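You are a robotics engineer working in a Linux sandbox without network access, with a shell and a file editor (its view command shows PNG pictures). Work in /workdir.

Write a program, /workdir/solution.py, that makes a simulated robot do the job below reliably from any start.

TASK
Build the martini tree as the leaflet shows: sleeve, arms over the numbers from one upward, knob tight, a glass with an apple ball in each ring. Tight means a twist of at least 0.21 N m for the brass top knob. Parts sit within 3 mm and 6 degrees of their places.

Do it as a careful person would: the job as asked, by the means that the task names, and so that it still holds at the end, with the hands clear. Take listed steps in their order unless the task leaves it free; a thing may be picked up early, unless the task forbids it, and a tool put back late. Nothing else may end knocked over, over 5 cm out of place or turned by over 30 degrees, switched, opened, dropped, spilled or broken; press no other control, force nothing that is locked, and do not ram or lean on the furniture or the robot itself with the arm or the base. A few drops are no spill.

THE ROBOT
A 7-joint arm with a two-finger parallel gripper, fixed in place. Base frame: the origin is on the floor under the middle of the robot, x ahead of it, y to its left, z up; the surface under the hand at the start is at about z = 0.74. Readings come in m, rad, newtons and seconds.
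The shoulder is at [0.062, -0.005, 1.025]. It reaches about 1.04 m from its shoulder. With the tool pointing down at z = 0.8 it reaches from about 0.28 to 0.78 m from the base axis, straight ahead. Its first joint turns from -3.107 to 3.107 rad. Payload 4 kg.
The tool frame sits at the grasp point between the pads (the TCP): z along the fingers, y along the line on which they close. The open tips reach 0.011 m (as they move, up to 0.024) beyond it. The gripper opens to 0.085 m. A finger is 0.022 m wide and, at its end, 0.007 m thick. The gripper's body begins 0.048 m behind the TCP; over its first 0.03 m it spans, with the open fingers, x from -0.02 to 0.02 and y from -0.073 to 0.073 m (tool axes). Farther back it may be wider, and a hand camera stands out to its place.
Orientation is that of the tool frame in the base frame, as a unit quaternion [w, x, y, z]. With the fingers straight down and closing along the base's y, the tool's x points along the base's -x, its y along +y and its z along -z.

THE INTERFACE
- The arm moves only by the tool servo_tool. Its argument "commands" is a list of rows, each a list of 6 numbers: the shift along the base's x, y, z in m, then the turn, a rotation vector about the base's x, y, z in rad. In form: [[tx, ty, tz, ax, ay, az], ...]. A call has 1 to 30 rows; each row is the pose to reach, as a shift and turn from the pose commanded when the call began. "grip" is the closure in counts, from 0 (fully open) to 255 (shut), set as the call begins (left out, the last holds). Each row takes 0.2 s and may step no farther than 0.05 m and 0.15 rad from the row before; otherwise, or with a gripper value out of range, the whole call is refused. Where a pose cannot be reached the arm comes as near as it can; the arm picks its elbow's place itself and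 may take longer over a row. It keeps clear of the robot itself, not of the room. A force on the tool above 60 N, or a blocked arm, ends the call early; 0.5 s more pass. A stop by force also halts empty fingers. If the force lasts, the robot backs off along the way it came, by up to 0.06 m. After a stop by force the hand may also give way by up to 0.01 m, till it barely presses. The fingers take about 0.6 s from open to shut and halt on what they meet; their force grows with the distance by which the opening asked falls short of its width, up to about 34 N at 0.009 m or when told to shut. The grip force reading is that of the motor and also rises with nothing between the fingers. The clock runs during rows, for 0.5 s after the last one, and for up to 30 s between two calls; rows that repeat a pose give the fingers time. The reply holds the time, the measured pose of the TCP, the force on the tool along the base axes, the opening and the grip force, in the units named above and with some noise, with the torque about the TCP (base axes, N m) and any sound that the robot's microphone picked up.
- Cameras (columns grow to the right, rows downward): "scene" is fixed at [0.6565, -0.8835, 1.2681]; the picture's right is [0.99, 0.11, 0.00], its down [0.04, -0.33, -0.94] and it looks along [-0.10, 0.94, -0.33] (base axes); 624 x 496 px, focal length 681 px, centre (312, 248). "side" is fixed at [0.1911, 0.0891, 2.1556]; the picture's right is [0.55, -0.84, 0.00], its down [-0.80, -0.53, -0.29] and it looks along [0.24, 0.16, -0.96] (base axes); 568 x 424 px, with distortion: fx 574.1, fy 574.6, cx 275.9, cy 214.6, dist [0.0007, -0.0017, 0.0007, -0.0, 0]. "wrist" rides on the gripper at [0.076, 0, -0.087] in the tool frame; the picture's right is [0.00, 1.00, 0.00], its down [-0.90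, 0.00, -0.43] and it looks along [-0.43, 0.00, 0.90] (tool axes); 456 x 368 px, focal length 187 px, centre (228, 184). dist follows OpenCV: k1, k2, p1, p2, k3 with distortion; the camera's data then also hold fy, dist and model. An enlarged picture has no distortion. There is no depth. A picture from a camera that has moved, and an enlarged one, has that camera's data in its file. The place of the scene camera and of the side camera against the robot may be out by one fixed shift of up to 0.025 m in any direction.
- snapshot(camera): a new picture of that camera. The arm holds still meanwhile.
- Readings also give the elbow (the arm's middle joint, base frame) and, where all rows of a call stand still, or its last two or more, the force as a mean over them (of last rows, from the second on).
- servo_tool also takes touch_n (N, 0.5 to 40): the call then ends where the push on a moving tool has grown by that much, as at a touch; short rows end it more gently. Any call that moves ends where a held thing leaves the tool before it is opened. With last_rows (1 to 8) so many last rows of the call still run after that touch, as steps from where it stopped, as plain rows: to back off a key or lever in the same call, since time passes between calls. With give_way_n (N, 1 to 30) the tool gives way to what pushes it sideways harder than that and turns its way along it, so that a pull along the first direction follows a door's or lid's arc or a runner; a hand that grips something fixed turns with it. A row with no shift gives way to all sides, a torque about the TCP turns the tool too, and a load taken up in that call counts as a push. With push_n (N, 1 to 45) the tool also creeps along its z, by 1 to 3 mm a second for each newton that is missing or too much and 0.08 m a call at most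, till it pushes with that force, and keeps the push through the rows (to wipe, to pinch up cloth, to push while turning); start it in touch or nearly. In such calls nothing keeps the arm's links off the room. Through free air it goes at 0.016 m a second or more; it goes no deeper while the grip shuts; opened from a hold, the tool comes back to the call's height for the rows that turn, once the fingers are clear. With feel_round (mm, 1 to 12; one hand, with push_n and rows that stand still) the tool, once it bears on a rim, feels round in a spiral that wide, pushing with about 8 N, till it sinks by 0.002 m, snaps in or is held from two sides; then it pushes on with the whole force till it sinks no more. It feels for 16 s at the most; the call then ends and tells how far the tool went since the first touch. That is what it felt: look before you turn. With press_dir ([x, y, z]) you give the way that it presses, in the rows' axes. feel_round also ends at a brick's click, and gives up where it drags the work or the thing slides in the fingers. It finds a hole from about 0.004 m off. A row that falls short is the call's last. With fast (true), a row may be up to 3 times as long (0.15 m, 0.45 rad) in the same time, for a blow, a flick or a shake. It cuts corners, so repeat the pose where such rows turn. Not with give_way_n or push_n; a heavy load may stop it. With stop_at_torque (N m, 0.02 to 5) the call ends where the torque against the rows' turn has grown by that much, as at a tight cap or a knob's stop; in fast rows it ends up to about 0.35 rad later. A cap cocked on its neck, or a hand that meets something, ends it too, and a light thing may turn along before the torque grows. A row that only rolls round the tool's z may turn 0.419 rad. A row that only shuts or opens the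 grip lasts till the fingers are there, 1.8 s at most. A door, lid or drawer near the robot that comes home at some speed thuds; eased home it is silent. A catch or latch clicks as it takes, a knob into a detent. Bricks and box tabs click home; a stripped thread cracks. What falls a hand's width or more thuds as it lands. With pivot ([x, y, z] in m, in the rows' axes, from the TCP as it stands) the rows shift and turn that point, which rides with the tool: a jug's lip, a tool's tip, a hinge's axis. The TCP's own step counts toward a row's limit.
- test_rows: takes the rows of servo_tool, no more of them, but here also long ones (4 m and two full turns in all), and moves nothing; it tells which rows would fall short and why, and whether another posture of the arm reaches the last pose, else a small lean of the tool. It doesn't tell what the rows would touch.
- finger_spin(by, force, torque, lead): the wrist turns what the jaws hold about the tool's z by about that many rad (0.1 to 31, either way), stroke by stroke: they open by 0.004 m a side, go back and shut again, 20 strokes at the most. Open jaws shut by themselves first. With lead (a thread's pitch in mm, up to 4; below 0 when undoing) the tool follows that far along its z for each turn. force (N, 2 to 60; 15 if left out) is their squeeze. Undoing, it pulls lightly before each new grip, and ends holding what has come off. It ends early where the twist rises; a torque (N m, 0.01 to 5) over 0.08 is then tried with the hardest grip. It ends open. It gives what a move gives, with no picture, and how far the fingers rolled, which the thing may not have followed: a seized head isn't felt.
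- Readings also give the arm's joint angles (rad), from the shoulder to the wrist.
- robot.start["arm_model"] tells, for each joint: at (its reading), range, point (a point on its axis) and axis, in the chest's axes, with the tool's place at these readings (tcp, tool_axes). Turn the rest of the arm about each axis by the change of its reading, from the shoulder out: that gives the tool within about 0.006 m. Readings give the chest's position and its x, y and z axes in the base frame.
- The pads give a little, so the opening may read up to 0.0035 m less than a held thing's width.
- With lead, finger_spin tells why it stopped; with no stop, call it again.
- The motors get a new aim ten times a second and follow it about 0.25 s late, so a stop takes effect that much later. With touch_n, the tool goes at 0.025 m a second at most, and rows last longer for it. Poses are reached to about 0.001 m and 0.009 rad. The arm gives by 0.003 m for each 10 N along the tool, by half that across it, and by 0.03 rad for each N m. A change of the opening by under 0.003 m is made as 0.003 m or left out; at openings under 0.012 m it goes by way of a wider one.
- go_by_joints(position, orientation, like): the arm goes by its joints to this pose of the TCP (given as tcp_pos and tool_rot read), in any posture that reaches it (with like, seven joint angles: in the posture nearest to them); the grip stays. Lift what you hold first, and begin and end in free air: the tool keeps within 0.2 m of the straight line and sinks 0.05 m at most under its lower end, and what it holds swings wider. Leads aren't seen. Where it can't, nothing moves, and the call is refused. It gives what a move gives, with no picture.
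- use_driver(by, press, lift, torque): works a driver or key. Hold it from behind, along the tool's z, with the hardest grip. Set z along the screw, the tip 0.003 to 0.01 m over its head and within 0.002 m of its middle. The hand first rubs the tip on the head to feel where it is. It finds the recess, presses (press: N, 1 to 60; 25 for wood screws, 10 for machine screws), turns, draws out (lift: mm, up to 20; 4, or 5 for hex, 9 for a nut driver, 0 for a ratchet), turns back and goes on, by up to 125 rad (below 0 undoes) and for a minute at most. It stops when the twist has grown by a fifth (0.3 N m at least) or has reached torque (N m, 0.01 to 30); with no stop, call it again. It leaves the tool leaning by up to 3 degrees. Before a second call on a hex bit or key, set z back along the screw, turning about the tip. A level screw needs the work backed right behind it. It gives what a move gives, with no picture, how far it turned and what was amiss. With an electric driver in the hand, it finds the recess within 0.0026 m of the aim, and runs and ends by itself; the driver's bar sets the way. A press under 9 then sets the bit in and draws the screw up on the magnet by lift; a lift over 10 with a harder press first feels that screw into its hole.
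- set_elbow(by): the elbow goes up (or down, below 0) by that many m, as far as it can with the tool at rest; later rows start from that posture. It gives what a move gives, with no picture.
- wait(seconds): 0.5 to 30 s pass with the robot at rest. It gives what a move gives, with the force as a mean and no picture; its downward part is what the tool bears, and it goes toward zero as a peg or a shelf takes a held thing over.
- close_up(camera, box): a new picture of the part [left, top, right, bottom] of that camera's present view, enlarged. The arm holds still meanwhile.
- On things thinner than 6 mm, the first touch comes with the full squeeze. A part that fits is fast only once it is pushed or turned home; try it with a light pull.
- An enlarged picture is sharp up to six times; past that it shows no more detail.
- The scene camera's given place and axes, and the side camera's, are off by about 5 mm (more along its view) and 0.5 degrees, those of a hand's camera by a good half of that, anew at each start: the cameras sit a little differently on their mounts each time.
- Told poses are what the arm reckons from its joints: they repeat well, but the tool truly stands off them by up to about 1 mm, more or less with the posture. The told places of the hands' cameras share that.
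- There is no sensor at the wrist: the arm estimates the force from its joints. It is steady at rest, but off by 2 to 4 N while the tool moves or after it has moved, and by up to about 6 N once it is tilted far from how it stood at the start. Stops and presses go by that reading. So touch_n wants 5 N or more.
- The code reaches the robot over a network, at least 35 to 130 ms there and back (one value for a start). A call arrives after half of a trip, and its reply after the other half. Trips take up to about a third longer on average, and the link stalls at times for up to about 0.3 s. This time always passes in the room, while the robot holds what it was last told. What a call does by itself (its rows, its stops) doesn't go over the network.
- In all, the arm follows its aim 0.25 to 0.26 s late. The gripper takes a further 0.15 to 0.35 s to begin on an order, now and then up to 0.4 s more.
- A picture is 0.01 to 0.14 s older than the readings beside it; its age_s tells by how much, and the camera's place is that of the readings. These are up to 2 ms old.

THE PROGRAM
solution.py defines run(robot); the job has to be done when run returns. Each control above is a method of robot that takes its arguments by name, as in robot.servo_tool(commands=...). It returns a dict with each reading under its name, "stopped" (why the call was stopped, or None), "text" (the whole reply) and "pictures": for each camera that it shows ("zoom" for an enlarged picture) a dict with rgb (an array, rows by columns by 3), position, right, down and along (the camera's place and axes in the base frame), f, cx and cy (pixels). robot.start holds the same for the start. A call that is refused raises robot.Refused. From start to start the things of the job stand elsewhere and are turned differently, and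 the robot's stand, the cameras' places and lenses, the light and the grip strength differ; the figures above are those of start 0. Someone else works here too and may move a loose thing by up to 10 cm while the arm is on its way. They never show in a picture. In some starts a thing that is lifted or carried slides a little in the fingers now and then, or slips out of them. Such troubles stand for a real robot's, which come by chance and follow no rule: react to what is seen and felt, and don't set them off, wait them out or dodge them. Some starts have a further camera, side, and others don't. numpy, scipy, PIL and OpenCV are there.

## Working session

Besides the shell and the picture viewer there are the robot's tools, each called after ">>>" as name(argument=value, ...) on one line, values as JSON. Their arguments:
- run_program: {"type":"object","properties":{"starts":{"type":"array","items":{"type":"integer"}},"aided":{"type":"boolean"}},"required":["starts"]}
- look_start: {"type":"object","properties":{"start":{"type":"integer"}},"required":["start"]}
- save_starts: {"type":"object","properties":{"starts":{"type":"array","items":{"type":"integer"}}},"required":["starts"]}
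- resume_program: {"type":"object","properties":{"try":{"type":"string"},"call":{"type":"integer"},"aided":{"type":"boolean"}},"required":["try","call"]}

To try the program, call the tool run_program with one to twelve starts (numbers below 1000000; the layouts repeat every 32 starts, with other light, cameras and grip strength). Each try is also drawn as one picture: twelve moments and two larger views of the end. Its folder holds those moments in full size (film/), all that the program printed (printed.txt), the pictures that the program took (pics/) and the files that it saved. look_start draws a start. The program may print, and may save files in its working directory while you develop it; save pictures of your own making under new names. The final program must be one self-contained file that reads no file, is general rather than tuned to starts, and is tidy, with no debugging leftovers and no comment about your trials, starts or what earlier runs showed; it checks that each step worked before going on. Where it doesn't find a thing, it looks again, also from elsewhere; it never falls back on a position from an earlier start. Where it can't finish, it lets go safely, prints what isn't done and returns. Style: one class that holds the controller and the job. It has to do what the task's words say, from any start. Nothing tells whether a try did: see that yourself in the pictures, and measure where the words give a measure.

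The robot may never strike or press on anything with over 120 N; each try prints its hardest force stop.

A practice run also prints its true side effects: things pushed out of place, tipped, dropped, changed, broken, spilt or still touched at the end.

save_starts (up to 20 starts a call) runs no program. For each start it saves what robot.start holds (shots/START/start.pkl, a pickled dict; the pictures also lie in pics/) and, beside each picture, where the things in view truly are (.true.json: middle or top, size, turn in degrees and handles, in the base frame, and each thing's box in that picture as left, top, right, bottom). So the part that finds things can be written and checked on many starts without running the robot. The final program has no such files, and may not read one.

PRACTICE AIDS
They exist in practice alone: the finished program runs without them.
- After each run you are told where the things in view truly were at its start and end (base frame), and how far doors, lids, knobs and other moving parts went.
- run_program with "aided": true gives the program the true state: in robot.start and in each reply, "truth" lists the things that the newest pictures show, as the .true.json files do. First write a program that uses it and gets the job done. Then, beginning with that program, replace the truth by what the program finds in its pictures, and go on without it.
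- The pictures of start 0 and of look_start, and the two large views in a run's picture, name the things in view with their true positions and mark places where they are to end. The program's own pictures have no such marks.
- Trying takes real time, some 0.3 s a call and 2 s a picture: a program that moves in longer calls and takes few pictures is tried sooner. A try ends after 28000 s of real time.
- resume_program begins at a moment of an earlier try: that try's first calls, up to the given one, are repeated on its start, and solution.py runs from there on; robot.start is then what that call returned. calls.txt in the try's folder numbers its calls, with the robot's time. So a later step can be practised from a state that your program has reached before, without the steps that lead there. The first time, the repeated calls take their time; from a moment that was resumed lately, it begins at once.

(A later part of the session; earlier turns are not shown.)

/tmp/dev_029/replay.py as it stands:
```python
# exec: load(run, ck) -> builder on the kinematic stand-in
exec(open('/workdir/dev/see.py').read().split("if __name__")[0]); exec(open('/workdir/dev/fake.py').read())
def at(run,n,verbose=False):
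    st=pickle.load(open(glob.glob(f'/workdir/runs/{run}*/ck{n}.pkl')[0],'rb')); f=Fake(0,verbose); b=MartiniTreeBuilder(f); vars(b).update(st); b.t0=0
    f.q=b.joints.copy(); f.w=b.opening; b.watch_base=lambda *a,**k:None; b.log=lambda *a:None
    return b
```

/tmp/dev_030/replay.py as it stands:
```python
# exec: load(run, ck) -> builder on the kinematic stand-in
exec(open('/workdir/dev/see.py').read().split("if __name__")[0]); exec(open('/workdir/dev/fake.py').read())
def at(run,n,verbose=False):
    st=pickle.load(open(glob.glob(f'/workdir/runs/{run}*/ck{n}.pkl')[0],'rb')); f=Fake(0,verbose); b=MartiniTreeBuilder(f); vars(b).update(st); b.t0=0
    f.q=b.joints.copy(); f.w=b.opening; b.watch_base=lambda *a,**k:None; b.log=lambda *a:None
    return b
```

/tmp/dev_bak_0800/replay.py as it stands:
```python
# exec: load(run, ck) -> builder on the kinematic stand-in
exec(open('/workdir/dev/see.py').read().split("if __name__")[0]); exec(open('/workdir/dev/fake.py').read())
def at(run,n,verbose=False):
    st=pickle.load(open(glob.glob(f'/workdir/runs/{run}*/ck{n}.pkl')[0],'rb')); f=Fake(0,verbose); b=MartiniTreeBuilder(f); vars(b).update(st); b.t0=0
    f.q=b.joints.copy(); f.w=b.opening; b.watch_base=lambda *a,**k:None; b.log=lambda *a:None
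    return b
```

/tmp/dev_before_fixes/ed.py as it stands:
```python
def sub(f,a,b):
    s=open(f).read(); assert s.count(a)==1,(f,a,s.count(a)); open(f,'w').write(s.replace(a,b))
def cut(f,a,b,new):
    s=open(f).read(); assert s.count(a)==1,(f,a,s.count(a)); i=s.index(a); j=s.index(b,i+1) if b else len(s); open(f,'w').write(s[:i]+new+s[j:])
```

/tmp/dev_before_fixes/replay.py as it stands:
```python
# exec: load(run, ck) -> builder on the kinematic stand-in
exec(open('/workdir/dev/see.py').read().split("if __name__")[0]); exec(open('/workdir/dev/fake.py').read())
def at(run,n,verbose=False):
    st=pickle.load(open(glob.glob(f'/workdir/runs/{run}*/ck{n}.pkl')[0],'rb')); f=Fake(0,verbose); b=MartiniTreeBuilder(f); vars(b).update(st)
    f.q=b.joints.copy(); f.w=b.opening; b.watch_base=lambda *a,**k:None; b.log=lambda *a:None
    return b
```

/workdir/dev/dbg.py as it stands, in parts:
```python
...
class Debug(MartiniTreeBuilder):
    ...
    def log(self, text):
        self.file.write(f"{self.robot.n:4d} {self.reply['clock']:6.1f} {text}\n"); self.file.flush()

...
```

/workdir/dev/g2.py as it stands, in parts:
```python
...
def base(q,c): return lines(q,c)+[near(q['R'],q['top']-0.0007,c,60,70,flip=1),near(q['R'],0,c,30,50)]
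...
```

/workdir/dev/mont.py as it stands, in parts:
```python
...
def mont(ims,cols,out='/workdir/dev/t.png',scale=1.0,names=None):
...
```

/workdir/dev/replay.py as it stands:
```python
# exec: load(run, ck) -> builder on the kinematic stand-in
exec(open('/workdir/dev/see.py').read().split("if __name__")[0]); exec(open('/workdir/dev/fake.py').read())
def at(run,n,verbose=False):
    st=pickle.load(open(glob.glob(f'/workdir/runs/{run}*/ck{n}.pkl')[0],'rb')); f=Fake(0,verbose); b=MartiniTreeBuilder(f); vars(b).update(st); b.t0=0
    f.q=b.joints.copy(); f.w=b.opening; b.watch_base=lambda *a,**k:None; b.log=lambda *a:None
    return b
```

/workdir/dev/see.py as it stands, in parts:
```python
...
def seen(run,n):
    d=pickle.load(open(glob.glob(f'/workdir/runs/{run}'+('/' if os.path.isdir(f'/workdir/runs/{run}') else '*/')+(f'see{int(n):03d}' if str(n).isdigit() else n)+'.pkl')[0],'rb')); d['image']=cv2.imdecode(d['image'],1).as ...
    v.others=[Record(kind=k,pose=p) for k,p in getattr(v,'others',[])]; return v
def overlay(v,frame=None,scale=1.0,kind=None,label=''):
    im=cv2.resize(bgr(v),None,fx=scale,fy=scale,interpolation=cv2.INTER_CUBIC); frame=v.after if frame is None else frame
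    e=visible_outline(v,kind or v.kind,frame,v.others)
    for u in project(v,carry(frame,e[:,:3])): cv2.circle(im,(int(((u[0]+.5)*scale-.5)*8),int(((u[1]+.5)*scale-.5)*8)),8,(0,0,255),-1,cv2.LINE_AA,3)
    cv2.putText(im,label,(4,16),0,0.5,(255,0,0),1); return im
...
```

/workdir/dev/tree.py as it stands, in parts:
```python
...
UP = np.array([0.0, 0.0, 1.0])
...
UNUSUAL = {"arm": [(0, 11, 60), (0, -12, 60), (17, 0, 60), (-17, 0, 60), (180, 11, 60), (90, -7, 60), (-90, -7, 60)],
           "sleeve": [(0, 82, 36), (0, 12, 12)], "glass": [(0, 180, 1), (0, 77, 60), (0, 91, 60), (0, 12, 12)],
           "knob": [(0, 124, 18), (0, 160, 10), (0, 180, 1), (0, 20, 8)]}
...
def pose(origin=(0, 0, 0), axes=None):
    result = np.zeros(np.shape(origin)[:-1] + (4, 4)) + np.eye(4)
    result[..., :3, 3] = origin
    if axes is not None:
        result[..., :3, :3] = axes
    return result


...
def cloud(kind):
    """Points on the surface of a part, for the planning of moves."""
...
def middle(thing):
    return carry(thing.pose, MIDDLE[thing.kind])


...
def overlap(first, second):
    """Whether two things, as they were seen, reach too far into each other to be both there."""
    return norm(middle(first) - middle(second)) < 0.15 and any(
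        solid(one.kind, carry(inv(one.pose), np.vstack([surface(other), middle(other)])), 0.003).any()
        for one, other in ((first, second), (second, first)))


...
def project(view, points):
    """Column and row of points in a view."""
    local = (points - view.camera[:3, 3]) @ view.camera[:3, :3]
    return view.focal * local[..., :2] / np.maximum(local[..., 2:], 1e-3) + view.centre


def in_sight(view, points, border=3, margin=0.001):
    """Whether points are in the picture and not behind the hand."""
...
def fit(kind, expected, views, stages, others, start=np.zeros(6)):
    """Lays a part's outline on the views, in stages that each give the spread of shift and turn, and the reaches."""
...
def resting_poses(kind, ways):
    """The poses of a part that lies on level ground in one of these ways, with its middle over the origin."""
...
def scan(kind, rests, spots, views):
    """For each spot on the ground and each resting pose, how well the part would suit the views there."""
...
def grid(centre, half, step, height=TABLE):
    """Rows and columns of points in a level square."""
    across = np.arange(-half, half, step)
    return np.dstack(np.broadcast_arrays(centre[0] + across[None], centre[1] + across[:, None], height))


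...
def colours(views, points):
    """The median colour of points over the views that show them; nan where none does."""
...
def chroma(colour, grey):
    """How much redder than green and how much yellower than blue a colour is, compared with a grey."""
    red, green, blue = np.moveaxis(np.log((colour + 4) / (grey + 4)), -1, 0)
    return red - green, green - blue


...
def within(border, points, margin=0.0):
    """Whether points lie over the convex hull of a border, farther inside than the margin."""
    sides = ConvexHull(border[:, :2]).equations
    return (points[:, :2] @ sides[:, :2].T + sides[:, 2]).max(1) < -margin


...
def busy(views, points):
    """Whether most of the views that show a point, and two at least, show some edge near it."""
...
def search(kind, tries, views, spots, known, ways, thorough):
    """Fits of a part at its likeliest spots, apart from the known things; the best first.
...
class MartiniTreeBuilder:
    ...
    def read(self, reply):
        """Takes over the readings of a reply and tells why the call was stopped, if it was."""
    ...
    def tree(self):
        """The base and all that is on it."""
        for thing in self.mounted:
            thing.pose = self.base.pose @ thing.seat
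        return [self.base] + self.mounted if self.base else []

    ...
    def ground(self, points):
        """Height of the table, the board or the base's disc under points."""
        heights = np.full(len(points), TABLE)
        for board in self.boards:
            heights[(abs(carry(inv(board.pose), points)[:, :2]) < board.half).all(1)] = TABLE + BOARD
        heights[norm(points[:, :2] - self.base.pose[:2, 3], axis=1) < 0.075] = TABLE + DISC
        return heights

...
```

```bash
cd /workdir && export OMP_NUM_THREADS=1 && cat > dev/t_a.py <<'E'
exec(open('/workdir/dev/replay.py').read())
run='042_start47'
views=[seen(run,os.path.basename(f)[:-4]) for f in sorted(glob.glob(f'/workdir/runs/{run}/surv624_*.pkl'))]
ims=[]
c=np.array([0.295,0.488,0.752])
for v in views:
    u=project(v,c[None])[0]; s=v.focal*0.11/norm(c-v.camera[:3,3])
    if in_sight(v,c[None])[0]:
        im=cv2.getRectSubPix(bgr(v),(int(2*s),int(2*s)),tuple(map(float,u)))
        ims.append(cv2.resize(im,(440,440),interpolation=cv2.INTER_CUBIC))
mont(ims,4)
E
python dev/t_a.py
```

```text
(no output)
```

View /workdir/dev/t.png

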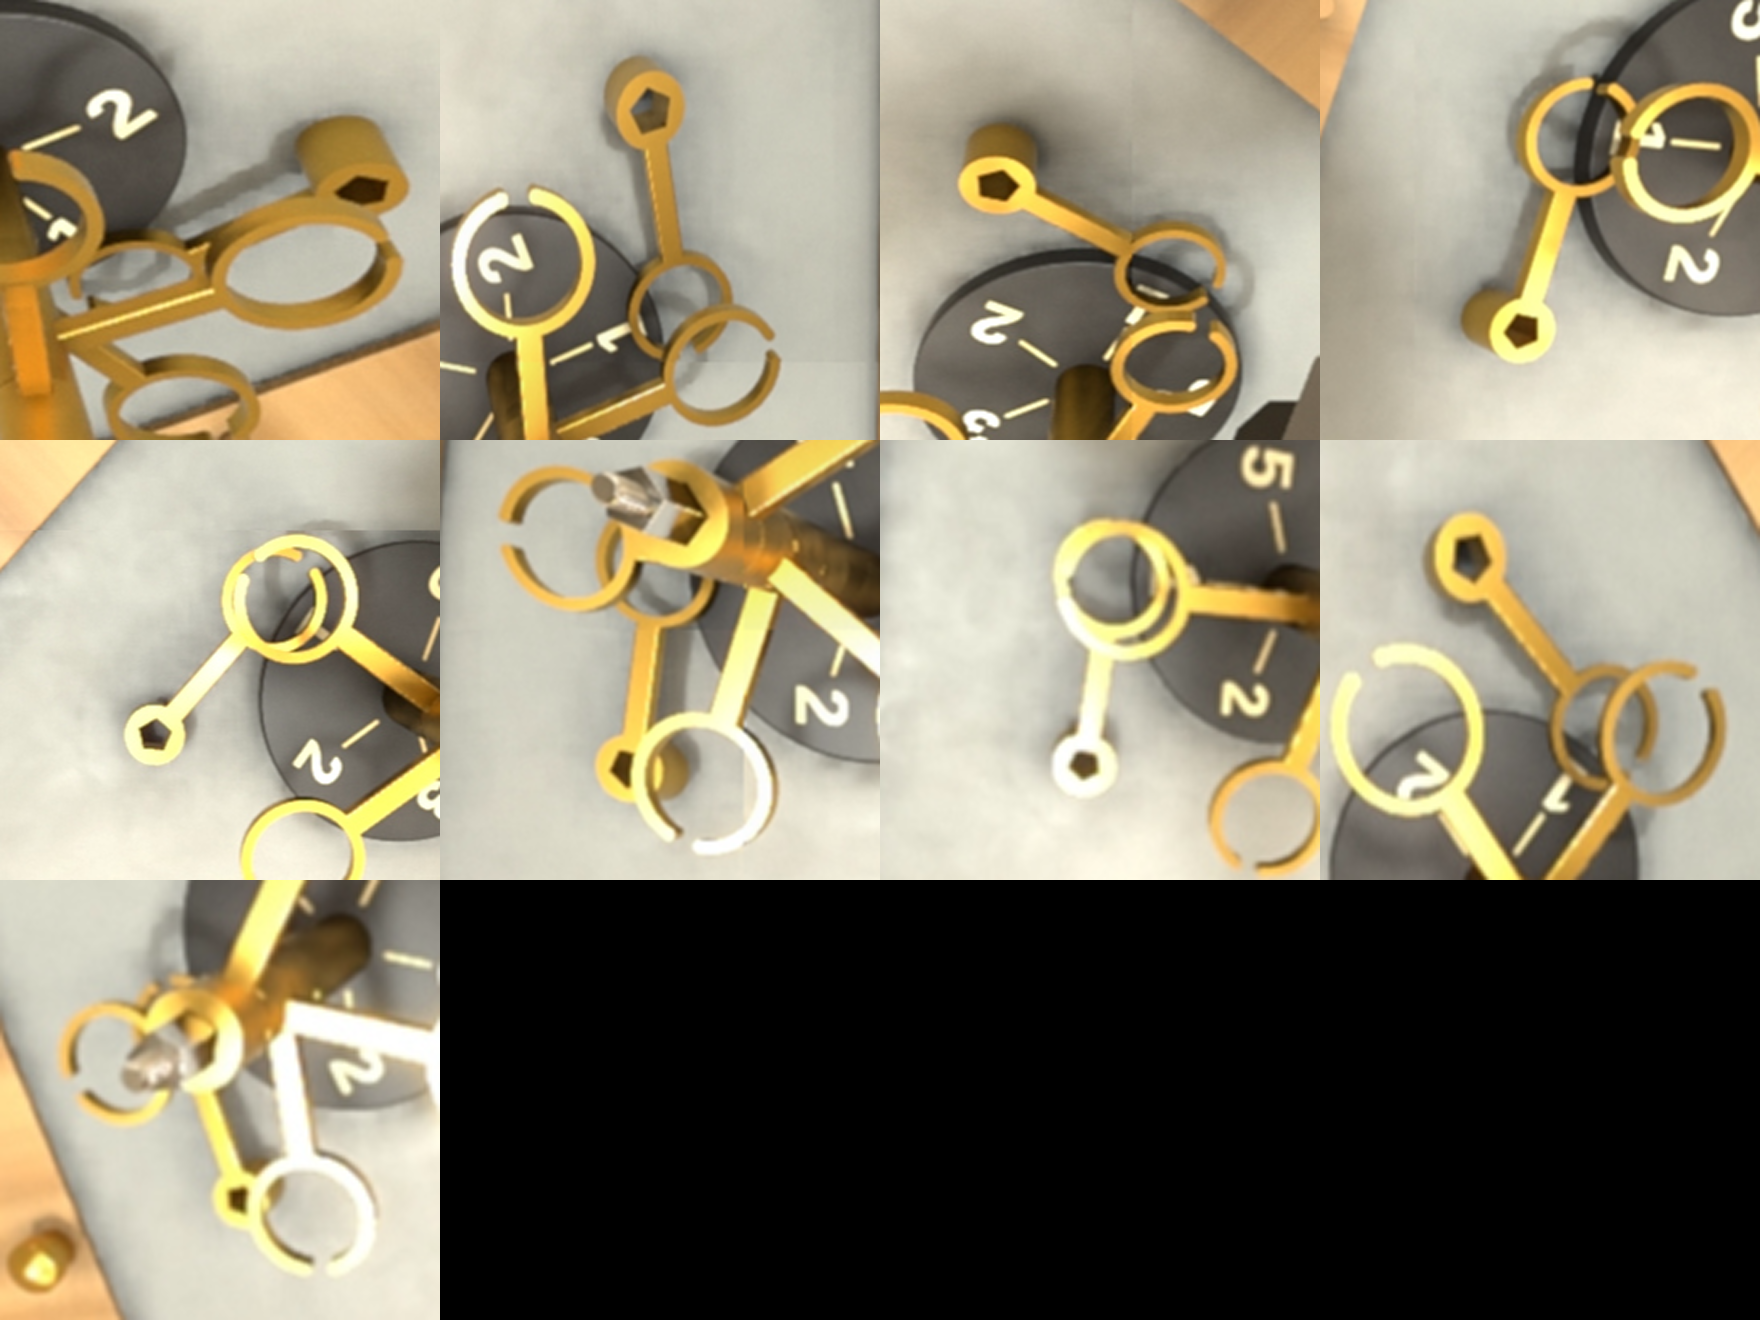

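```bash
cd /workdir && export OMP_NUM_THREADS=1 && cat > dev/t_a.py <<'E'
exec(open('/workdir/dev/replay.py').read())
import time
run='042_start47'
views=[seen(run,os.path.basename(f)[:-4]) for f in sorted(glob.glob(f'/workdir/runs/{run}/surv624_*.pkl'))]
b=at(run,689)
self=b
spots = grid(self.base.pose[:3, 3], 0.62, 0.0027).reshape(-1, 3)
spots = spots[within(self.table, spots, -0.02) & (norm(spots[:, :2], axis=1) < 1.0)]
spots = spots[cKDTree(self.fixtures[:, :2]).query(spots[:, :2], distance_upper_bound=0.007)[0] > 0.007]
spots = spots[busy(views, spots + 0.02 * UP)]
spots[:, 2] = self.ground(spots)
print(len(spots))
known=b.tree()+b.loose
for ways in ([(180,11,60)],[(180,3,60)],UNUSUAL['arm']):
    t=time.time()
    rests=resting_poses('arm',ways); sc=scan('arm',rests,spots,views)
    print(ways,round(time.time()-t,1))
    for k in range(6):
        s,r=np.unravel_index(sc.argmax(),sc.shape)
        th=Record(kind='arm',pose=pose(spots[s])@rests[r]); v=sc[s,r]
        sc[norm(spots-spots[s],axis=1)<0.012]=0
        ov=[o.kind for o in known if overlap(th,o)]
        for reaches in ((0.005, 0.004, 0.003, 0.002), (0.002, 0.001)):
            fitted = fit('arm', th.pose, views, [([0.003] * 3 + [0.15] * 3, reaches)], known)
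            th.pose, th.score = fitted.pose, fitted.score
        print('  ',round(v,2),(spots[s]*1000).round(),r//60,ov,round(th.score,2),th.pose[2,:3].round(2),(middle(th)*1000).round())
E
python dev/t_a.py
```

```text
41760
[(180, 11, 60)] 2.6
   0.34 [293. 489. 740.] 0 ['base'] 0.84 [-0.07 -0.   -1.  ] [295. 489. 758.]
   0.18 [283. 478. 740.] 0 [] 0.34 [-0.16  0.16 -0.97] [282. 477. 758.]
   0.16 [299. 478. 740.] 0 ['base'] 0.47 [-0.08  0.01 -1.  ] [301. 481. 758.]
   0.15 [847. 103. 740.] 0 [] 0.23 [-0.11 -0.08 -0.99] [845. 102. 754.]
   0.15 [350. 494. 754.] 0 ['base', 'sleeve'] 0.45 [-0.13  0.   -0.99] [351. 495. 763.]
   0.15 [825.  54. 740.] 0 [] 0.31 [-0.18 -0.04 -0.98] [825.  52. 754.]
[(180, 3, 60)] 2.1
   0.35 [293. 489. 740.] 0 [] 0.84 [-0.07 -0.   -1.  ] [295. 489. 758.]
   0.18 [283. 475. 740.] 0 [] 0.31 [-0.06  0.11 -0.99] [280. 474. 758.]
   0.16 [804.  54. 740.] 0 [] 0.33 [-0.03 -0.12 -0.99] [806.  52. 753.]
   0.15 [304. 483. 740.] 0 [] 0.28 [-0.07 -0.01 -1.  ] [302. 483. 758.]
   0.15 [307. 438. 740.] 0 [] 0.37 [-0.02  0.05 -1.  ] [307. 438. 761.]
   0.15 [353. 535. 740.] 0 [] 0.31 [ 0.06 -0.03 -1.  ] [353. 534. 754.]
[(0, 11, 60), (0, -12, 60), (17, 0, 60), (-17, 0, 60), (180, 11, 60), (90, -7, 60), (-90, -7, 60)] 17.0
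   0.34 [293. 489. 740.] 4 ['base'] 0.84 [-0.07 -0.   -1.  ] [295. 489. 758.]
   0.27 [426. 154. 740.] 6 [] 0.39 [-0.12 -0.99  0.07] [422. 153. 750.]
   0.26 [553. 832. 740.] 5 [] 0.52 [0.07 0.99 0.15] [546. 832. 756.]
   0.26 [266. 735. 748.] 6 [] 0.37 [ 0.04 -0.99  0.14] [265. 738. 765.]
   0.25 [277. 724. 748.] 6 [] 0.36 [ 0.04 -0.99  0.15] [274. 727. 766.]
   0.25 [439. 143. 740.] 6 [] 0.28 [ 0.   -1.    0.01] [442. 138. 755.]
```

```bash
cd /workdir && cat dev/p4_move.py
```

```text
class MartiniTreeBuilder:
    """The controller and the job."""

    def __init__(self, robot):
        self.robot = robot
        self.tool_error = np.eye(4)  # where the fingers are in the told tool frame
        self.lag = np.zeros(6)       # how far the tool stands off the pose that was commanded
        self.read(robot.start)
        self.lens = robot.start["pictures"]["wrist"]
        self.eye_in_hand = inv(self.tool) @ self.told_camera(self.lens)  # the hand camera in the tool frame
        self.mount_error = np.eye(4)  # its true pose in its told frame
        self.base = None
        self.numbers = None  # angles of the numbers one to five in the base's frame
        self.disc = None     # the base in the scene camera's picture; None while its place is in doubt
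        self.loose = []      # the parts that lie about
        self.mounted = []    # the parts on the tree, each with its seat in the base's frame
        self.held = None     # the part in the hand, with its grip: its pose in the tool frame
        self.in_doubt = True  # whether parts may lie elsewhere than thought
        self.reviewed = False  # whether the tree has been looked over since it was last worked on
        self.tight = False   # whether the knob has been felt to be tight
        self.setbacks = 0    # how often things went wrong since the last part was mounted
        self.mendings = 0    # how often a part on the tree was taken hold of again
        self.way_out = None  # a free tool pose that a straight move leads back to
        self.boards, self.table, self.grey, self.bare = [], None, None, None
        self.fixtures = np.zeros((0, 3))
        self.random = np.random.default_rng(0)

    # ------------------------------------------------------------------------------------- moving

    def read(self, reply):
        """Takes over the readings of a reply and tells why the call was stopped, if it was."""
        self.reply = reply
        axes = Rotation.from_quat(np.roll(reply["tool_rot"], -1)).as_matrix()
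        self.tool = pose(reply["tcp_pos"], axes) @ self.tool_error
        self.joints = np.array(reply["joint angles"])
        self.opening = reply["gripper_width"]
        return reply["stopped"]

    def slide(self, target, step=0.02, touch=None):
        """Moves the tool straight to a pose, or to a touch of so many newtons; tells why it was stopped, if it was."""
        change = difference(self.tool, target) - self.lag
        count = int(np.clip(np.ceil(max(norm(change[:3]) / step, norm(change[3:]) / 0.08)), 1, 29))
        shares = np.r_[np.arange(1, count + 1) / count, 1]
        stopped = self.read(self.robot.servo_tool(commands=np.outer(shares, change).tolist(),
                                                  **{"touch_n": touch} if touch else {}))
        miss = difference(self.tool, target)
        self.lag = 0.7 * miss * (not stopped and norm(miss[:3]) < 0.002 and norm(miss[3:]) < 0.02)
        return stopped

    def move(self, target, **options):
        """Moves the tool straight to a pose where nothing should be in its way."""
        if self.slide(target, **options):
            raise Mishap(self.reply["stopped"])

    def set_opening(self, width):
        counts = int(np.clip(round((0.0851 - width) / 0.000333), 0, 255))
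        self.read(self.robot.servo_tool(commands=[[0.0] * 6], grip=counts))

    def holding(self):
        """Whether the fingers still press on the held part."""
        return self.reply["grip_force"] > 2 and self.opening > 0.6 * self.held.width

    def tree(self):
        """The base and all that is on it."""
        for thing in self.mounted:
            thing.pose = self.base.pose @ thing.seat
        return [self.base] + self.mounted if self.base else []

    def obstacles(self, things=None, points=None):
        """A search tree over these things, or all that stand about, and these points, or the room's."""
        things = self.tree() + self.loose if things is None else things
        return search_tree(b"".join(thing.pose.tobytes() for thing in things), tuple(thing.kind for thing in things),
                           np.asarray(self.fixtures if points is None else points).tobytes())

    def round_the_rod(self):
        """A search tree over the space in which the rod may stand if someone has just moved the base."""
        points = np.vstack([grid((0, 0), 0.1, 0.025, height) for height in np.linspace(0, ROD_TOP, 8)]).reshape(-1, 3)
        return self.obstacles([], carry(self.base.pose, points[norm(points[:, :2], axis=1) < 0.1]))

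    def ground(self, points):
        """Height of the table, the board or the base's disc under points."""
        heights = np.full(len(points), TABLE)
        for board in self.boards:
            heights[(abs(carry(inv(board.pose), points)[:, :2]) < board.half).all(1)] = TABLE + BOARD
        heights[norm(points[:, :2] - self.base.pose[:2, 3], axis=1) < 0.075] = TABLE + DISC
        return heights

    def headroom(self, tools, opening):
        """How far the hand keeps above the table, and above the boards with their rings and pegs."""
        points = (hand_corners(opening) @ np.swapaxes(np.array(tools)[:, :3], 1, 2)).reshape(-1, 3)
        if self.table is None or self.disc is None:
            return points[:, 2].min() - TABLE - 0.3  # anything may stand anywhere
        ground = self.ground(points)
        return (points[:, 2] - ground - 0.0025 * (ground > TABLE)).min()

    @staticmethod
    def clearance(tools, opening, obstacles, enough=0.03):
        """The least distance from the hand to the obstacles."""
        corners = hand_corners(opening)[:, :3]
        low, high, least = corners.min(0) - enough, corners.max(0) + enough, enough
        for tool in tools:
            points = carry(inv(tool), obstacles.data[obstacles.query_ball_point(carry(tool, -0.16 * UP), 0.25)])
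            points = points[((points > low) & (points < high)).all(1)]
            least = min(least, hand_distance(points, opening).min(initial=enough))
            if least <= 0:
                break
        return least

    @staticmethod
    def elbow_room(joints, obstacles):
        """How far the middle line of the forearm keeps from the surroundings, as far as that matters."""
        elbow, wrist, _ = forward(joints)
        points = np.linspace(elbow, wrist, 6).reshape(-1, 3)
        return min(points[:, 2].min() - TABLE, obstacles.query(points, distance_upper_bound=0.1)[0].min())

    def hop(self, joints, tool, splits=3):
        """Goes by the joints to a posture and its tool pose, in shorter stages where the robot refuses."""
        orientation = np.roll(Rotation.from_matrix(tool[:3, :3]).as_quat(), 1)
        try:
            reply = self.robot.go_by_joints(position=tool[:3, 3].tolist(), orientation=orientation.tolist(),
                                            like=joints.tolist())
        except self.robot.Refused as refusal:
            if not splits:
                if mast_distance(joints) > mast_distance(self.joints):  # only the servo leads away from the mast
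                    self.slide(tool, touch=10)
                raise NoWay("the robot refused a route") from refusal
            halfway = (self.joints + joints) / 2
            self.hop(halfway, forward(halfway)[2], splits - 1)
            self.hop(joints, tool, splits - 1)
        else:
            if self.read(reply):
                raise Mishap(reply["stopped"])

    def travel(self, tool, joints):
        """Takes the arm to a tool pose and posture by joint moves that keep clear of everything."""
        self.way_out = None
        route = next(self.free_routes(self.joints, joints, self.obstacles()), None)
        if route is None:
            raise NoWay("found no free route")
        for stop in route[1:-1]:
            self.hop(stop, forward(stop)[2])
        self.watch_base()
        self.hop(joints, tool @ inv(self.tool_error))
        self.read(self.robot.wait(seconds=0.5))
        self.lag = np.zeros(6)

    def free_routes(self, start, goal, obstacles):
        """Those routes on which the arm, the hand and its load touch nothing."""
        def room(tool):
            least = min(self.clearance([tool], self.opening, obstacles), 0.6 * self.headroom([tool], self.opening))
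            if self.held:
                load = carry(tool @ self.held.grip, cloud(self.held.kind)[::3])
                least = min(least, obstacles.query(load, distance_upper_bound=0.03)[0].min(),
                            0.6 * (load[:, 2] - self.ground(load)).min())
            return least

        ends = forward([start, goal])[2]
        margins = [min(room(end) * 0.8, room(end) - 0.002) for end in ends]
        from_mast = min(0.062, mast_distance([start, goal]).min() - 0.005)
        from_things = min(FOREARM, self.elbow_room([start, goal], obstacles) - 0.005)

        def free(first, second, growth, most, berth):
            q = np.linspace(first, second, 3 + int((abs(second - first) @ [8, 8, 6, 6, 4, 4, 2]) * 4))
            tools = forward(q)[2]
            places = tools[:, :3, 3]
            off_line = norm(places - np.linspace(places[0], places[-1], len(q)), axis=1).max()
            if off_line > 0.17 or places[:, 2].min() < min(places[[0, -1], 2]) - 0.04:
                return False
            passing = norm(places[:, None, :2] - ends[:, :2, 3], axis=2).min(1) > 0.04
            if berth and self.base and self.clearance(tools[passing], self.opening, self.round_the_rod()) < 0.02:
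                return False
            needed = np.min([margin + growth * norm(places - end[:3, 3], axis=1)
                             for margin, end in zip(margins, ends)], 0).clip(None, most)
            return (mast_distance(q).min() > from_mast and self.elbow_room(q, obstacles) > from_things
                    and all(room(tools[i]) >= needed[i] for i in np.argsort(places[:, 2])))

        for strictness, tries in (((0.2, 0.028, True), 0), ((0.2, 0.028, False), 0), ((0.05, 0.016, False), 20),
                                  ((0.02, 0.008, False), 60)):
            for route in self.routes(start, goal, tries):
                if all(free(*leg, *strictness) for leg in zip(route, route[1:])):
                    yield route

    def routes(self, start, goal, tries):
        """Lists of postures from start to goal, the simple and low ones first, and at last some random tries."""
        def raised(q, height):
            wrist = forward(q)[1] + height * UP - SHOULDER_AT
            wrist *= min(1, 0.71 / norm(wrist))
            tool = shifted(forward(q)[2], wrist + SHOULDER_AT - forward(q)[1])
            options = inverse(tool).clip(0.1 - JOINT_LIMITS, JOINT_LIMITS - 0.1)
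            return options[abs(options - q).sum(1).argmin()]

        yield [start, goal]
        for height in (0.0, 0.06, 0.12, 0.2, 0.3):
            yield [start, raised((start + goal) / 2, height), goal]
            if height:
                first, last = raised(start, height), raised(goal, height)
                yield [start, first, goal]
                yield [start, last, goal]
                yield [start, first, last, goal]
                yield [start, first, raised((first + last) / 2, 0.03), last, goal]
        for _ in range(tries):
            first, last = (raised(q, self.random.uniform(0.03, 0.3)) for q in (start, goal))
            detour = np.linspace(first, last, 4)[1:3] + self.random.normal(0, 0.2, (2, 7))
            yield [start, first, *(raised(q, 0.05) for q in detour), last, goal]
```

```bash
cd /workdir && export OMP_NUM_THREADS=1 && cat > dev/t_a.py <<'E'
exec(open('/workdir/dev/replay.py').read())
import re
for run in sorted(glob.glob('/workdir/runs/042_*')):
    name=os.path.basename(run)
    cks=sorted(int(os.path.basename(f)[2:-4]) for f in glob.glob(f'{run}/ck*.pkl'))
    b=at(name,cks[-1]); rows=[]
    for l in open(run+'/log.txt'):
        m=re.search(r'SEE (\d+) (ball\S*) (\S+) ',l)
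        if m:
            fs=sorted(glob.glob(f'{run}/see{int(m[1]):03d}*.pkl'))
            if not fs: continue
            v=seen(name,m[1])
            p=v.after[:3,3]
            if m[2]!='ball' or p[2]<0.8: continue
            col=np.nanmedian(colours([v],p+0.4*cloud('ball')),axis=0)
            r,y=chroma(col,b.grey)
            rows.append(f'{m[1]}:{m[3]}/{r:.2f}/{y:.2f}')
    print(name,' '.join(rows))
E
python dev/t_a.py 2>&1 | tail -12; cat dev/dbg.py | head -70
```

```text
042_start120 129:-0.02/-0.01/0.03 130:0.28/-0.00/0.01 131:0.01/0.00/0.03 132:0.15/0.01/0.03 133:0.36/0.02/0.07 142:0.77/-0.15/1.06 149:0.73/-0.24/1.08 156:0.76/-0.13/0.84 163:0.77/-0.15/0.88 169:0.76/-0.19/0.86 181:0.65/-0.18/0.90 182:0.69/-0.19/0.96 183:0.69/-0.15/0.82 184:0.82/-0.17/0.95 185:0.83/-0.23/0.88
042_start33 140:-0.11/-0.01/0.05 141:0.05/-0.02/0.01 142:-0.03/0.19/0.31 143:0.16/-0.02/0.02 144:0.05/0.02/0.05 150:0.61/0.06/0.28 156:0.74/-0.19/1.04 162:0.72/0.07/0.25 169:0.77/0.07/0.25 175:0.76/-0.16/1.03 187:0.62/0.03/0.22 188:0.67/-0.20/0.91 189:0.62/0.16/0.43 190:0.56/0.04/0.17 191:0.72/-0.16/0.91
042_start35 129:0.02/-0.01/0.02 130:-0.01/-0.01/0.03 131:0.27/0.00/0.01 132:0.02/-0.00/0.03 133:0.43/0.20/0.32 141:0.71/-0.18/0.91 149:0.74/-0.20/0.99 156:0.75/-0.18/0.94 163:0.76/-0.18/1.00 175:0.49/0.20/0.31 176:0.78/-0.20/0.90 177:0.71/-0.16/0.80 178:0.79/-0.19/0.80 179:0.67/-0.18/0.85
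042_start38 137:0.28/-0.00/0.06 138:-0.15/-0.02/0.04 139:0.04/0.11/0.24 140:0.12/0.20/0.29 141:0.19/-0.00/0.02 147:0.78/-0.20/0.89 155:0.72/-0.20/0.92 163:0.76/-0.16/0.88 169:0.74/0.04/0.26 175:0.78/-0.15/0.83 187:0.79/-0.20/0.90 188:0.77/-0.19/0.89 189:0.80/-0.18/0.92 190:0.65/0.05/0.24 191:0.81/-0.16/0.87
042_start40 118:-0.14/-0.01/0.05 119:0.01/0.01/0.05 120:0.02/-0.01/0.02 121:0.05/0.20/0.31 122:0.16/-0.01/0.02 132:0.78/-0.17/0.88 140:0.78/-0.28/1.09 147:0.78/-0.20/1.04 153:0.78/-0.23/1.06 159:0.76/-0.16/0.86 171:0.79/-0.16/0.82 172:0.81/-0.24/0.91 173:0.71/-0.20/0.92 174:0.80/-0.20/0.99 175:0.76/-0.17/0.91
042_start42 128:0.29/-0.01/0.06 129:-0.11/-0.02/0.04 130:0.13/-0.01/0.03 131:0.02/-0.01/0.02 132:0.19/0.00/0.01 139:0.74/-0.18/0.88 147:0.78/-0.26/0.90 154:0.77/-0.20/1.09 160:0.77/-0.16/1.03 166:0.74/-0.21/1.03 178:0.78/-0.17/0.85 179:0.81/-0.24/0.86 180:0.75/-0.18/0.88 181:0.64/-0.17/0.91 182:0.72/-0.19/0.89
042_start43 140:0.12/0.00/0.03 141:0.02/0.04/0.08 142:-0.02/-0.01/0.03 143:0.30/0.16/0.23 144:0.08/0.00/0.02 150:0.74/-0.17/0.85 157:0.74/-0.20/0.87 164:0.69/-0.16/1.03 171:0.71/0.07/0.28 177:0.76/-0.17/0.88 189:0.66/-0.17/0.83 190:0.66/-0.19/0.85 191:0.63/-0.16/0.85 192:0.63/0.05/0.23 193:0.70/-0.18/0.94
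042_start44 138:0.12/0.30/0.95 139:0.04/-0.01/0.03 140:-0.04/-0.00/0.05 141:0.08/0.00/0.06 142:0.09/-0.00/0.02 150:0.70/-0.17/1.00 157:0.75/-0.19/1.00 163:0.72/0.05/0.23 169:0.77/-0.26/1.08 175:0.76/-0.16/1.00 187:0.69/0.30/0.98 188:0.55/0.05/0.25 189:0.75/0.05/0.21 190:0.84/-0.24/0.88 191:0.74/-0.19/0.93
042_start47 
042_start50 153:0.17/-0.01/0.02 154:-0.06/-0.01/0.01 155:0.35/0.00/0.01 156:0.07/-0.02/0.01 157:0.06/-0.02/0.01 166:0.72/-0.19/0.92 174:0.73/-0.19/1.03 180:0.67/-0.19/0.99 187:0.64/0.05/0.25 193:0.76/-0.21/0.96 205:0.64/-0.18/0.82 206:0.58/-0.18/0.84 207:0.55/-0.17/0.86 208:0.41/0.05/0.22 209:0.63/-0.20/0.88


# ======================================================================================== DEBUG ONLY
import os, pickle, time, traceback, json
np.set_printoptions(precision=1, suppress=True, linewidth=200)


class Proxy:
    def __init__(self, robot, count):
        self._r, self.n, self.start, self.Refused, self.log = robot, count, robot.start, robot.Refused, None
        self.q = robot.start['joint angles']

    def __getattr__(self, name):
        def call(**k):
            self.n += 1
            try:
                r = getattr(self._r, name)(**k)
            except self.Refused as e:
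                self.n -= 1
                self.log(f'  {name} REFUSED {str(e)[:200]} from {np.round(self.q, 2).tolist()} like {np.round(k.get("like", []), 2).tolist()}'); raise
            self.q = r.get('joint angles', self.q)
            if name not in ('close_up', 'snapshot', 'wait'):
                extra = {a: b for a, b in k.items() if a not in ('commands', 'position', 'orientation', 'like')}
                last = np.array(k['commands'][-1]) * 1000 if 'commands' in k else ''
                if 'like' in k: last, extra = np.round(k['like'], 2).tolist(), f"off {abs(np.array(k['like']) - self.q).max():.2f}"
                self.log(f"  {name} {last} {extra} -> p{np.array(r['tcp_pos']) * 1000} F{np.array(r['ft_force'])} T{np.array(r['torque']) * 100} w{r['gripper_width'] * 1000:.1f}/{r['grip_force']:.0f}"
                         + (f" STOP {r['stopped']}" if r['stopped'] else ''))
                told = [l for l in r['text'].splitlines() if l.strip() and l.split(':')[0].strip() not in
                        ('clock', 'tcp_pos', 'tool_rot', 'ft_force', 'torque', 'gripper_width', 'grip_force', 'joint angles', 'elbow', 'chest position', 'chest axes', 'mean force', "joints allow a turn about the tool's z of")]
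                if told: self.log('     TEXT ' + ' | '.join(told)[:500])
            return r
        return call


class Debug(MartiniTreeBuilder):
    SKIP = ('robot', 'file', 't0')

    def __init__(self, robot, resume=None):
        self.file, self.t0, self.shots, self.done = open('log.txt', 'w'), time.time(), 0, 0
        proxy = Proxy(robot, 0); proxy.log = self.log
        if resume:
            state = pickle.load(open(resume, 'rb')); proxy.n = state.pop('calls'); vars(self).update(state)
            self.robot = proxy; self.read(robot.start); self.lag = np.zeros(6)
            for k, v in dict(in_doubt=False, way_out=None, tight=any(t.kind == 'knob' for t in self.mounted), reviewed=False, setbacks=0, mendings=0).items(): vars(self).setdefault(k, v)
            if self.held: vars(self.held).setdefault('setbacks', 0)
        else:
            super().__init__(proxy)

    def log(self, text):
        self.file.write(f"{self.robot.n:4d} {self.reply['clock']:6.1f} {text}\n"); self.file.flush()

    def checkpoint(self, name=''):
        state = {k: v for k, v in vars(self).items() if k not in self.SKIP}; state['calls'] = self.robot.n
        state['lens'] = {**self.lens, 'rgb': np.zeros((368, 456, 0))}; state['reply'] = {k: v for k, v in self.reply.items() if k != 'pictures'}
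        pickle.dump(state, open(f'ck{self.robot.n}.pkl', 'wb')); self.log(f'CHECKPOINT ck{self.robot.n} {name} real {time.time() - self.t0:.0f} cpu {time.process_time():.0f}')

    def dump(self, view, name, **more):
        d = {k: v for k, v in vars(view).items() if k not in ('edges', 'planes')}
        d['image'] = cv2.imencode('.jpg', view.image.clip(0, 255).astype(np.uint8), [cv2.IMWRITE_JPEG_QUALITY, 97, cv2.IMWRITE_JPEG_SAMPLING_FACTOR, cv2.IMWRITE_JPEG_SAMPLING_FACTOR_444])[1]
        pickle.dump({**d, **more}, open(name + '.pkl', 'wb'))

    def measure(self, thing, views, *a, **k):
        before = thing.pose.copy()
        ok = super().measure(thing, views, *a, **k)
        self.shots += 1
        d = difference(before, thing.pose)
        self.log(f"SEE {self.shots} {thing.kind}{'(held)' if thing is self.held else ''} {thing.score:.2f} {'' if ok else 'NOT THERE'} d{(carry(thing.pose, MIDDLE[thing.kind] if thing.kind != 'arm' else (0, 0, 0)) - carry(before, MIDDLE[thing.kind] if thing.kind != 'arm' else (0, 0, 0))) * 1000} r{d[3:] / DEG} at{thing.pose[:3, 3] * 1000} tilt {np.degrees(np.arccos(min(1, thing.pose[2, 2]))):.1f}")
        others = [(o.kind, o.pose if o is not self.held else self.tool @ o.grip) for o in self.tree() + self.loose + [self.held] if o and o is not thing]
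        self.dump(views[-1], f'see{self.shots:03d}', kind=thing.kind, before=before, after=thing.pose, score=thing.score, others=others, args=(a, k))
        return ok
```

```bash
cd /workdir && export OMP_NUM_THREADS=1 && cat > dev/t_a.py <<'E'
exec(open('/workdir/dev/replay.py').read())
ims=[]
for run,n in (('33',150),('33',156),('33',162),('33',187),('35',133),('35',175),('50',208),('50',155)):
    v=seen('042_start'+run,n); c=v.after[:3,3]
    u=project(v,c[None])[0]; s=v.focal*0.04/norm(c-v.camera[:3,3])
    im=overlay(v,scale=1) if 0 else bgr(v)
    im=cv2.resize(cv2.getRectSubPix(im,(int(2*s),int(2*s)),tuple(map(float,u))),(330,330),interpolation=cv2.INTER_CUBIC)
    cv2.putText(im,f'{run}:{n} {v.score:.2f}',(4,16),0,0.5,(255,0,0),1); ims.append(im)
mont(ims,4)
E
python dev/t_a.py
```

```text
(no output)
```

View /workdir/dev/t.png

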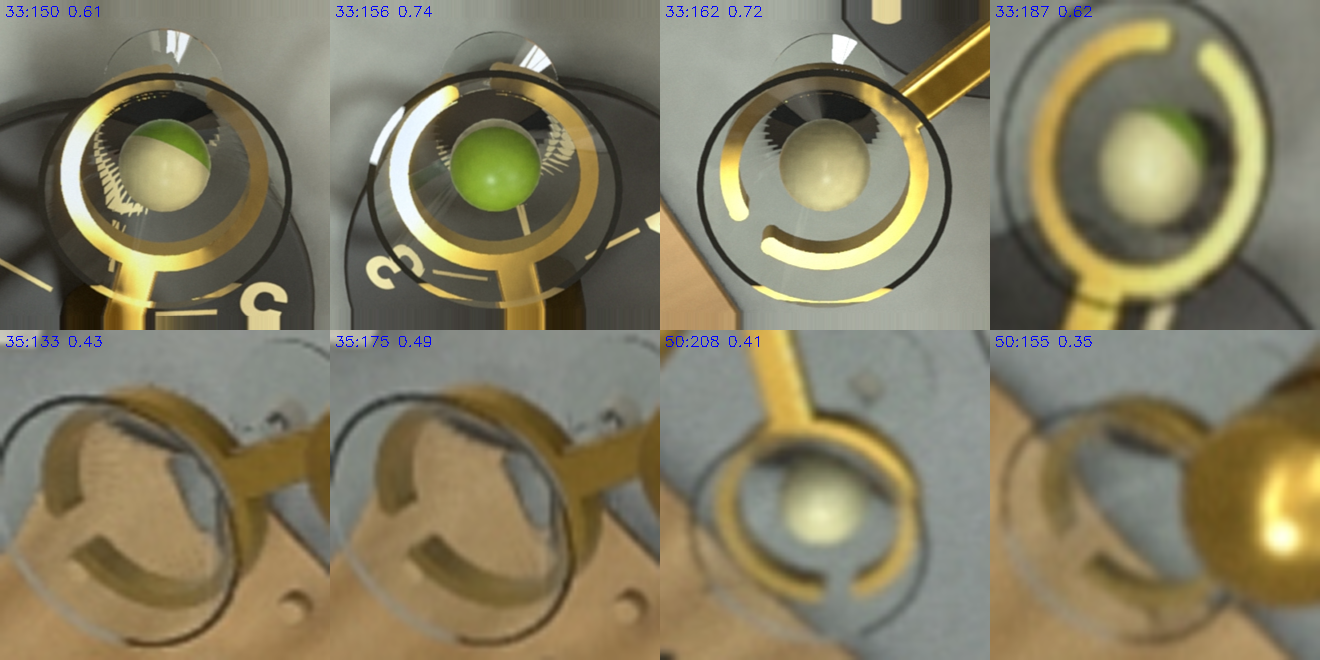

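```bash
cd /workdir && grep -h "NOT THERE" runs/04[12]_*/log.txt | awk '{k=$5; s=$6; if (s>m[k]) m[k]=s; n[k]++; if (s>0.25) h[k]=h[k]" "s} END {for (k in m) print k, n[k], m[k], h[k]}'; cat dev/ed.py; cat dev/make.py; sed -n 70,140p dev/dbg.py
```

```text
ball 90 0.37  0.28 0.30 0.28 0.28 0.36 0.27 0.28 0.29 0.30 0.37 0.35
arm 30 0.49  0.49 0.49 0.47 0.47
glass 25 0.27  0.27 0.26
knob 4 0.41  0.36 0.41 0.41
sleeve 1 0.05 
def rep(f, a, b):
    p='/workdir/dev/'+f; s=open(p).read(); assert s.count(a)==1,(f,a,s.count(a)); open(p,'w').write(s.replace(a,b))
def span(f, a, b, new):
    p='/workdir/dev/'+f; s=open(p).read(); assert s.count(a)==1,(f,a,s.count(a)); i=s.index(a); j=s.index(b,i+1) if b else len(s); open(p,'w').write(s[:i]+new+s[j:])
#!/usr/bin/env python3
# make.py final | make.py [until=NAME] [resume=runs/X/ckN.pkl] [code=FILE]
import sys,glob,os
src=''.join(open(f).read() for f in sorted(glob.glob('/workdir/dev/p[0-9]_*.py')))
if sys.argv[1:]==['final']: src=''.join(l for l in src.splitlines(True) if not l.rstrip().endswith('# DEBUG'))
else:
    cfg=dict(a.split('=',1) for a in sys.argv[1:])
    if 'resume' in cfg: cfg['resume']=os.path.abspath(os.path.join('/workdir',cfg['resume']))
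    if 'code' in cfg: cfg['code']=open(cfg['code']).read()
    src+=open('/workdir/dev/dbg.py').read()+f'\nCONFIG = {cfg!r}\n'
compile(src,'solution.py','exec'); open('/workdir/solution.py','w').write(src)
        return ok

    def take_stock(self, views, *a):
        for i, v in enumerate(views): self.dump(v, f'surv{self.robot.n}_{i}')
        found = super().take_stock(views, *a)
        self.log(f'STOCK {len(found)} ' + ' '.join(f'{t.kind[0]}{t.score:.2f}{(middle(t) * 1000).round()}<{np.degrees(np.arccos(min(1, t.pose[2, 2]))):.0f}' for t in found))
        return found

    def mend(self, thing):
        self.log(f'MEND {thing.kind} {thing.number} tilt {np.degrees(np.arccos(thing.pose[2, 2])):.1f}'); super().mend(thing)

    def pick(self, plan):
        g = inv(plan.path[-1]) @ plan.thing.pose
        self.log(f"PICK {plan.thing.kind} at {middle(plan.thing) * 1000} cost {plan.cost:.1f} lean {np.degrees(np.arctan2(g[0, 2], -g[2, 2])):.0f} {'' if not plan.placing.goal.ways else 'to park' if plan.placing.goal.ways is PARKED else 'to turn'}")
        super().pick(plan)

    def advance(self):
        step = '%s %d' % (self.undone() + [('end', 0)])[0]
        if step == CONFIG.get('until'): raise SystemError('until')
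        if time.process_time() > 2000: raise SystemError('too much cpu')
        self.checkpoint(f"STEP {step} {'held ' + self.held.kind if self.held else ''}")
        super().advance()


def run(robot):
    builder = Debug(robot, CONFIG.get('resume'))
    try:
        exec(CONFIG.get('code', 'builder.build()'), globals() | {'builder': builder, 'b': builder})
    except Exception:
        builder.log(traceback.format_exc()); print(traceback.format_exc()[-300:])
    truth = builder.robot._r.snapshot(camera='scene').get('truth')
    if truth:
        builder.log('TRUTH ' + json.dumps([(t['name'].split()[-1], t['centre'], t['yaw'], t['tilt'], t['foot_top_z']) for t in truth]))
    print(f'real {time.time() - builder.t0:.0f} cpu {time.process_time():.0f} calls {builder.robot.n}')
```

```bash
cd /workdir && grep "NOT THERE" runs/04[12]_*/log.txt | awk '($5=="arm"||$5=="knob") && $6>0.25' | cut -c1-170
```

```text
(no output)
```

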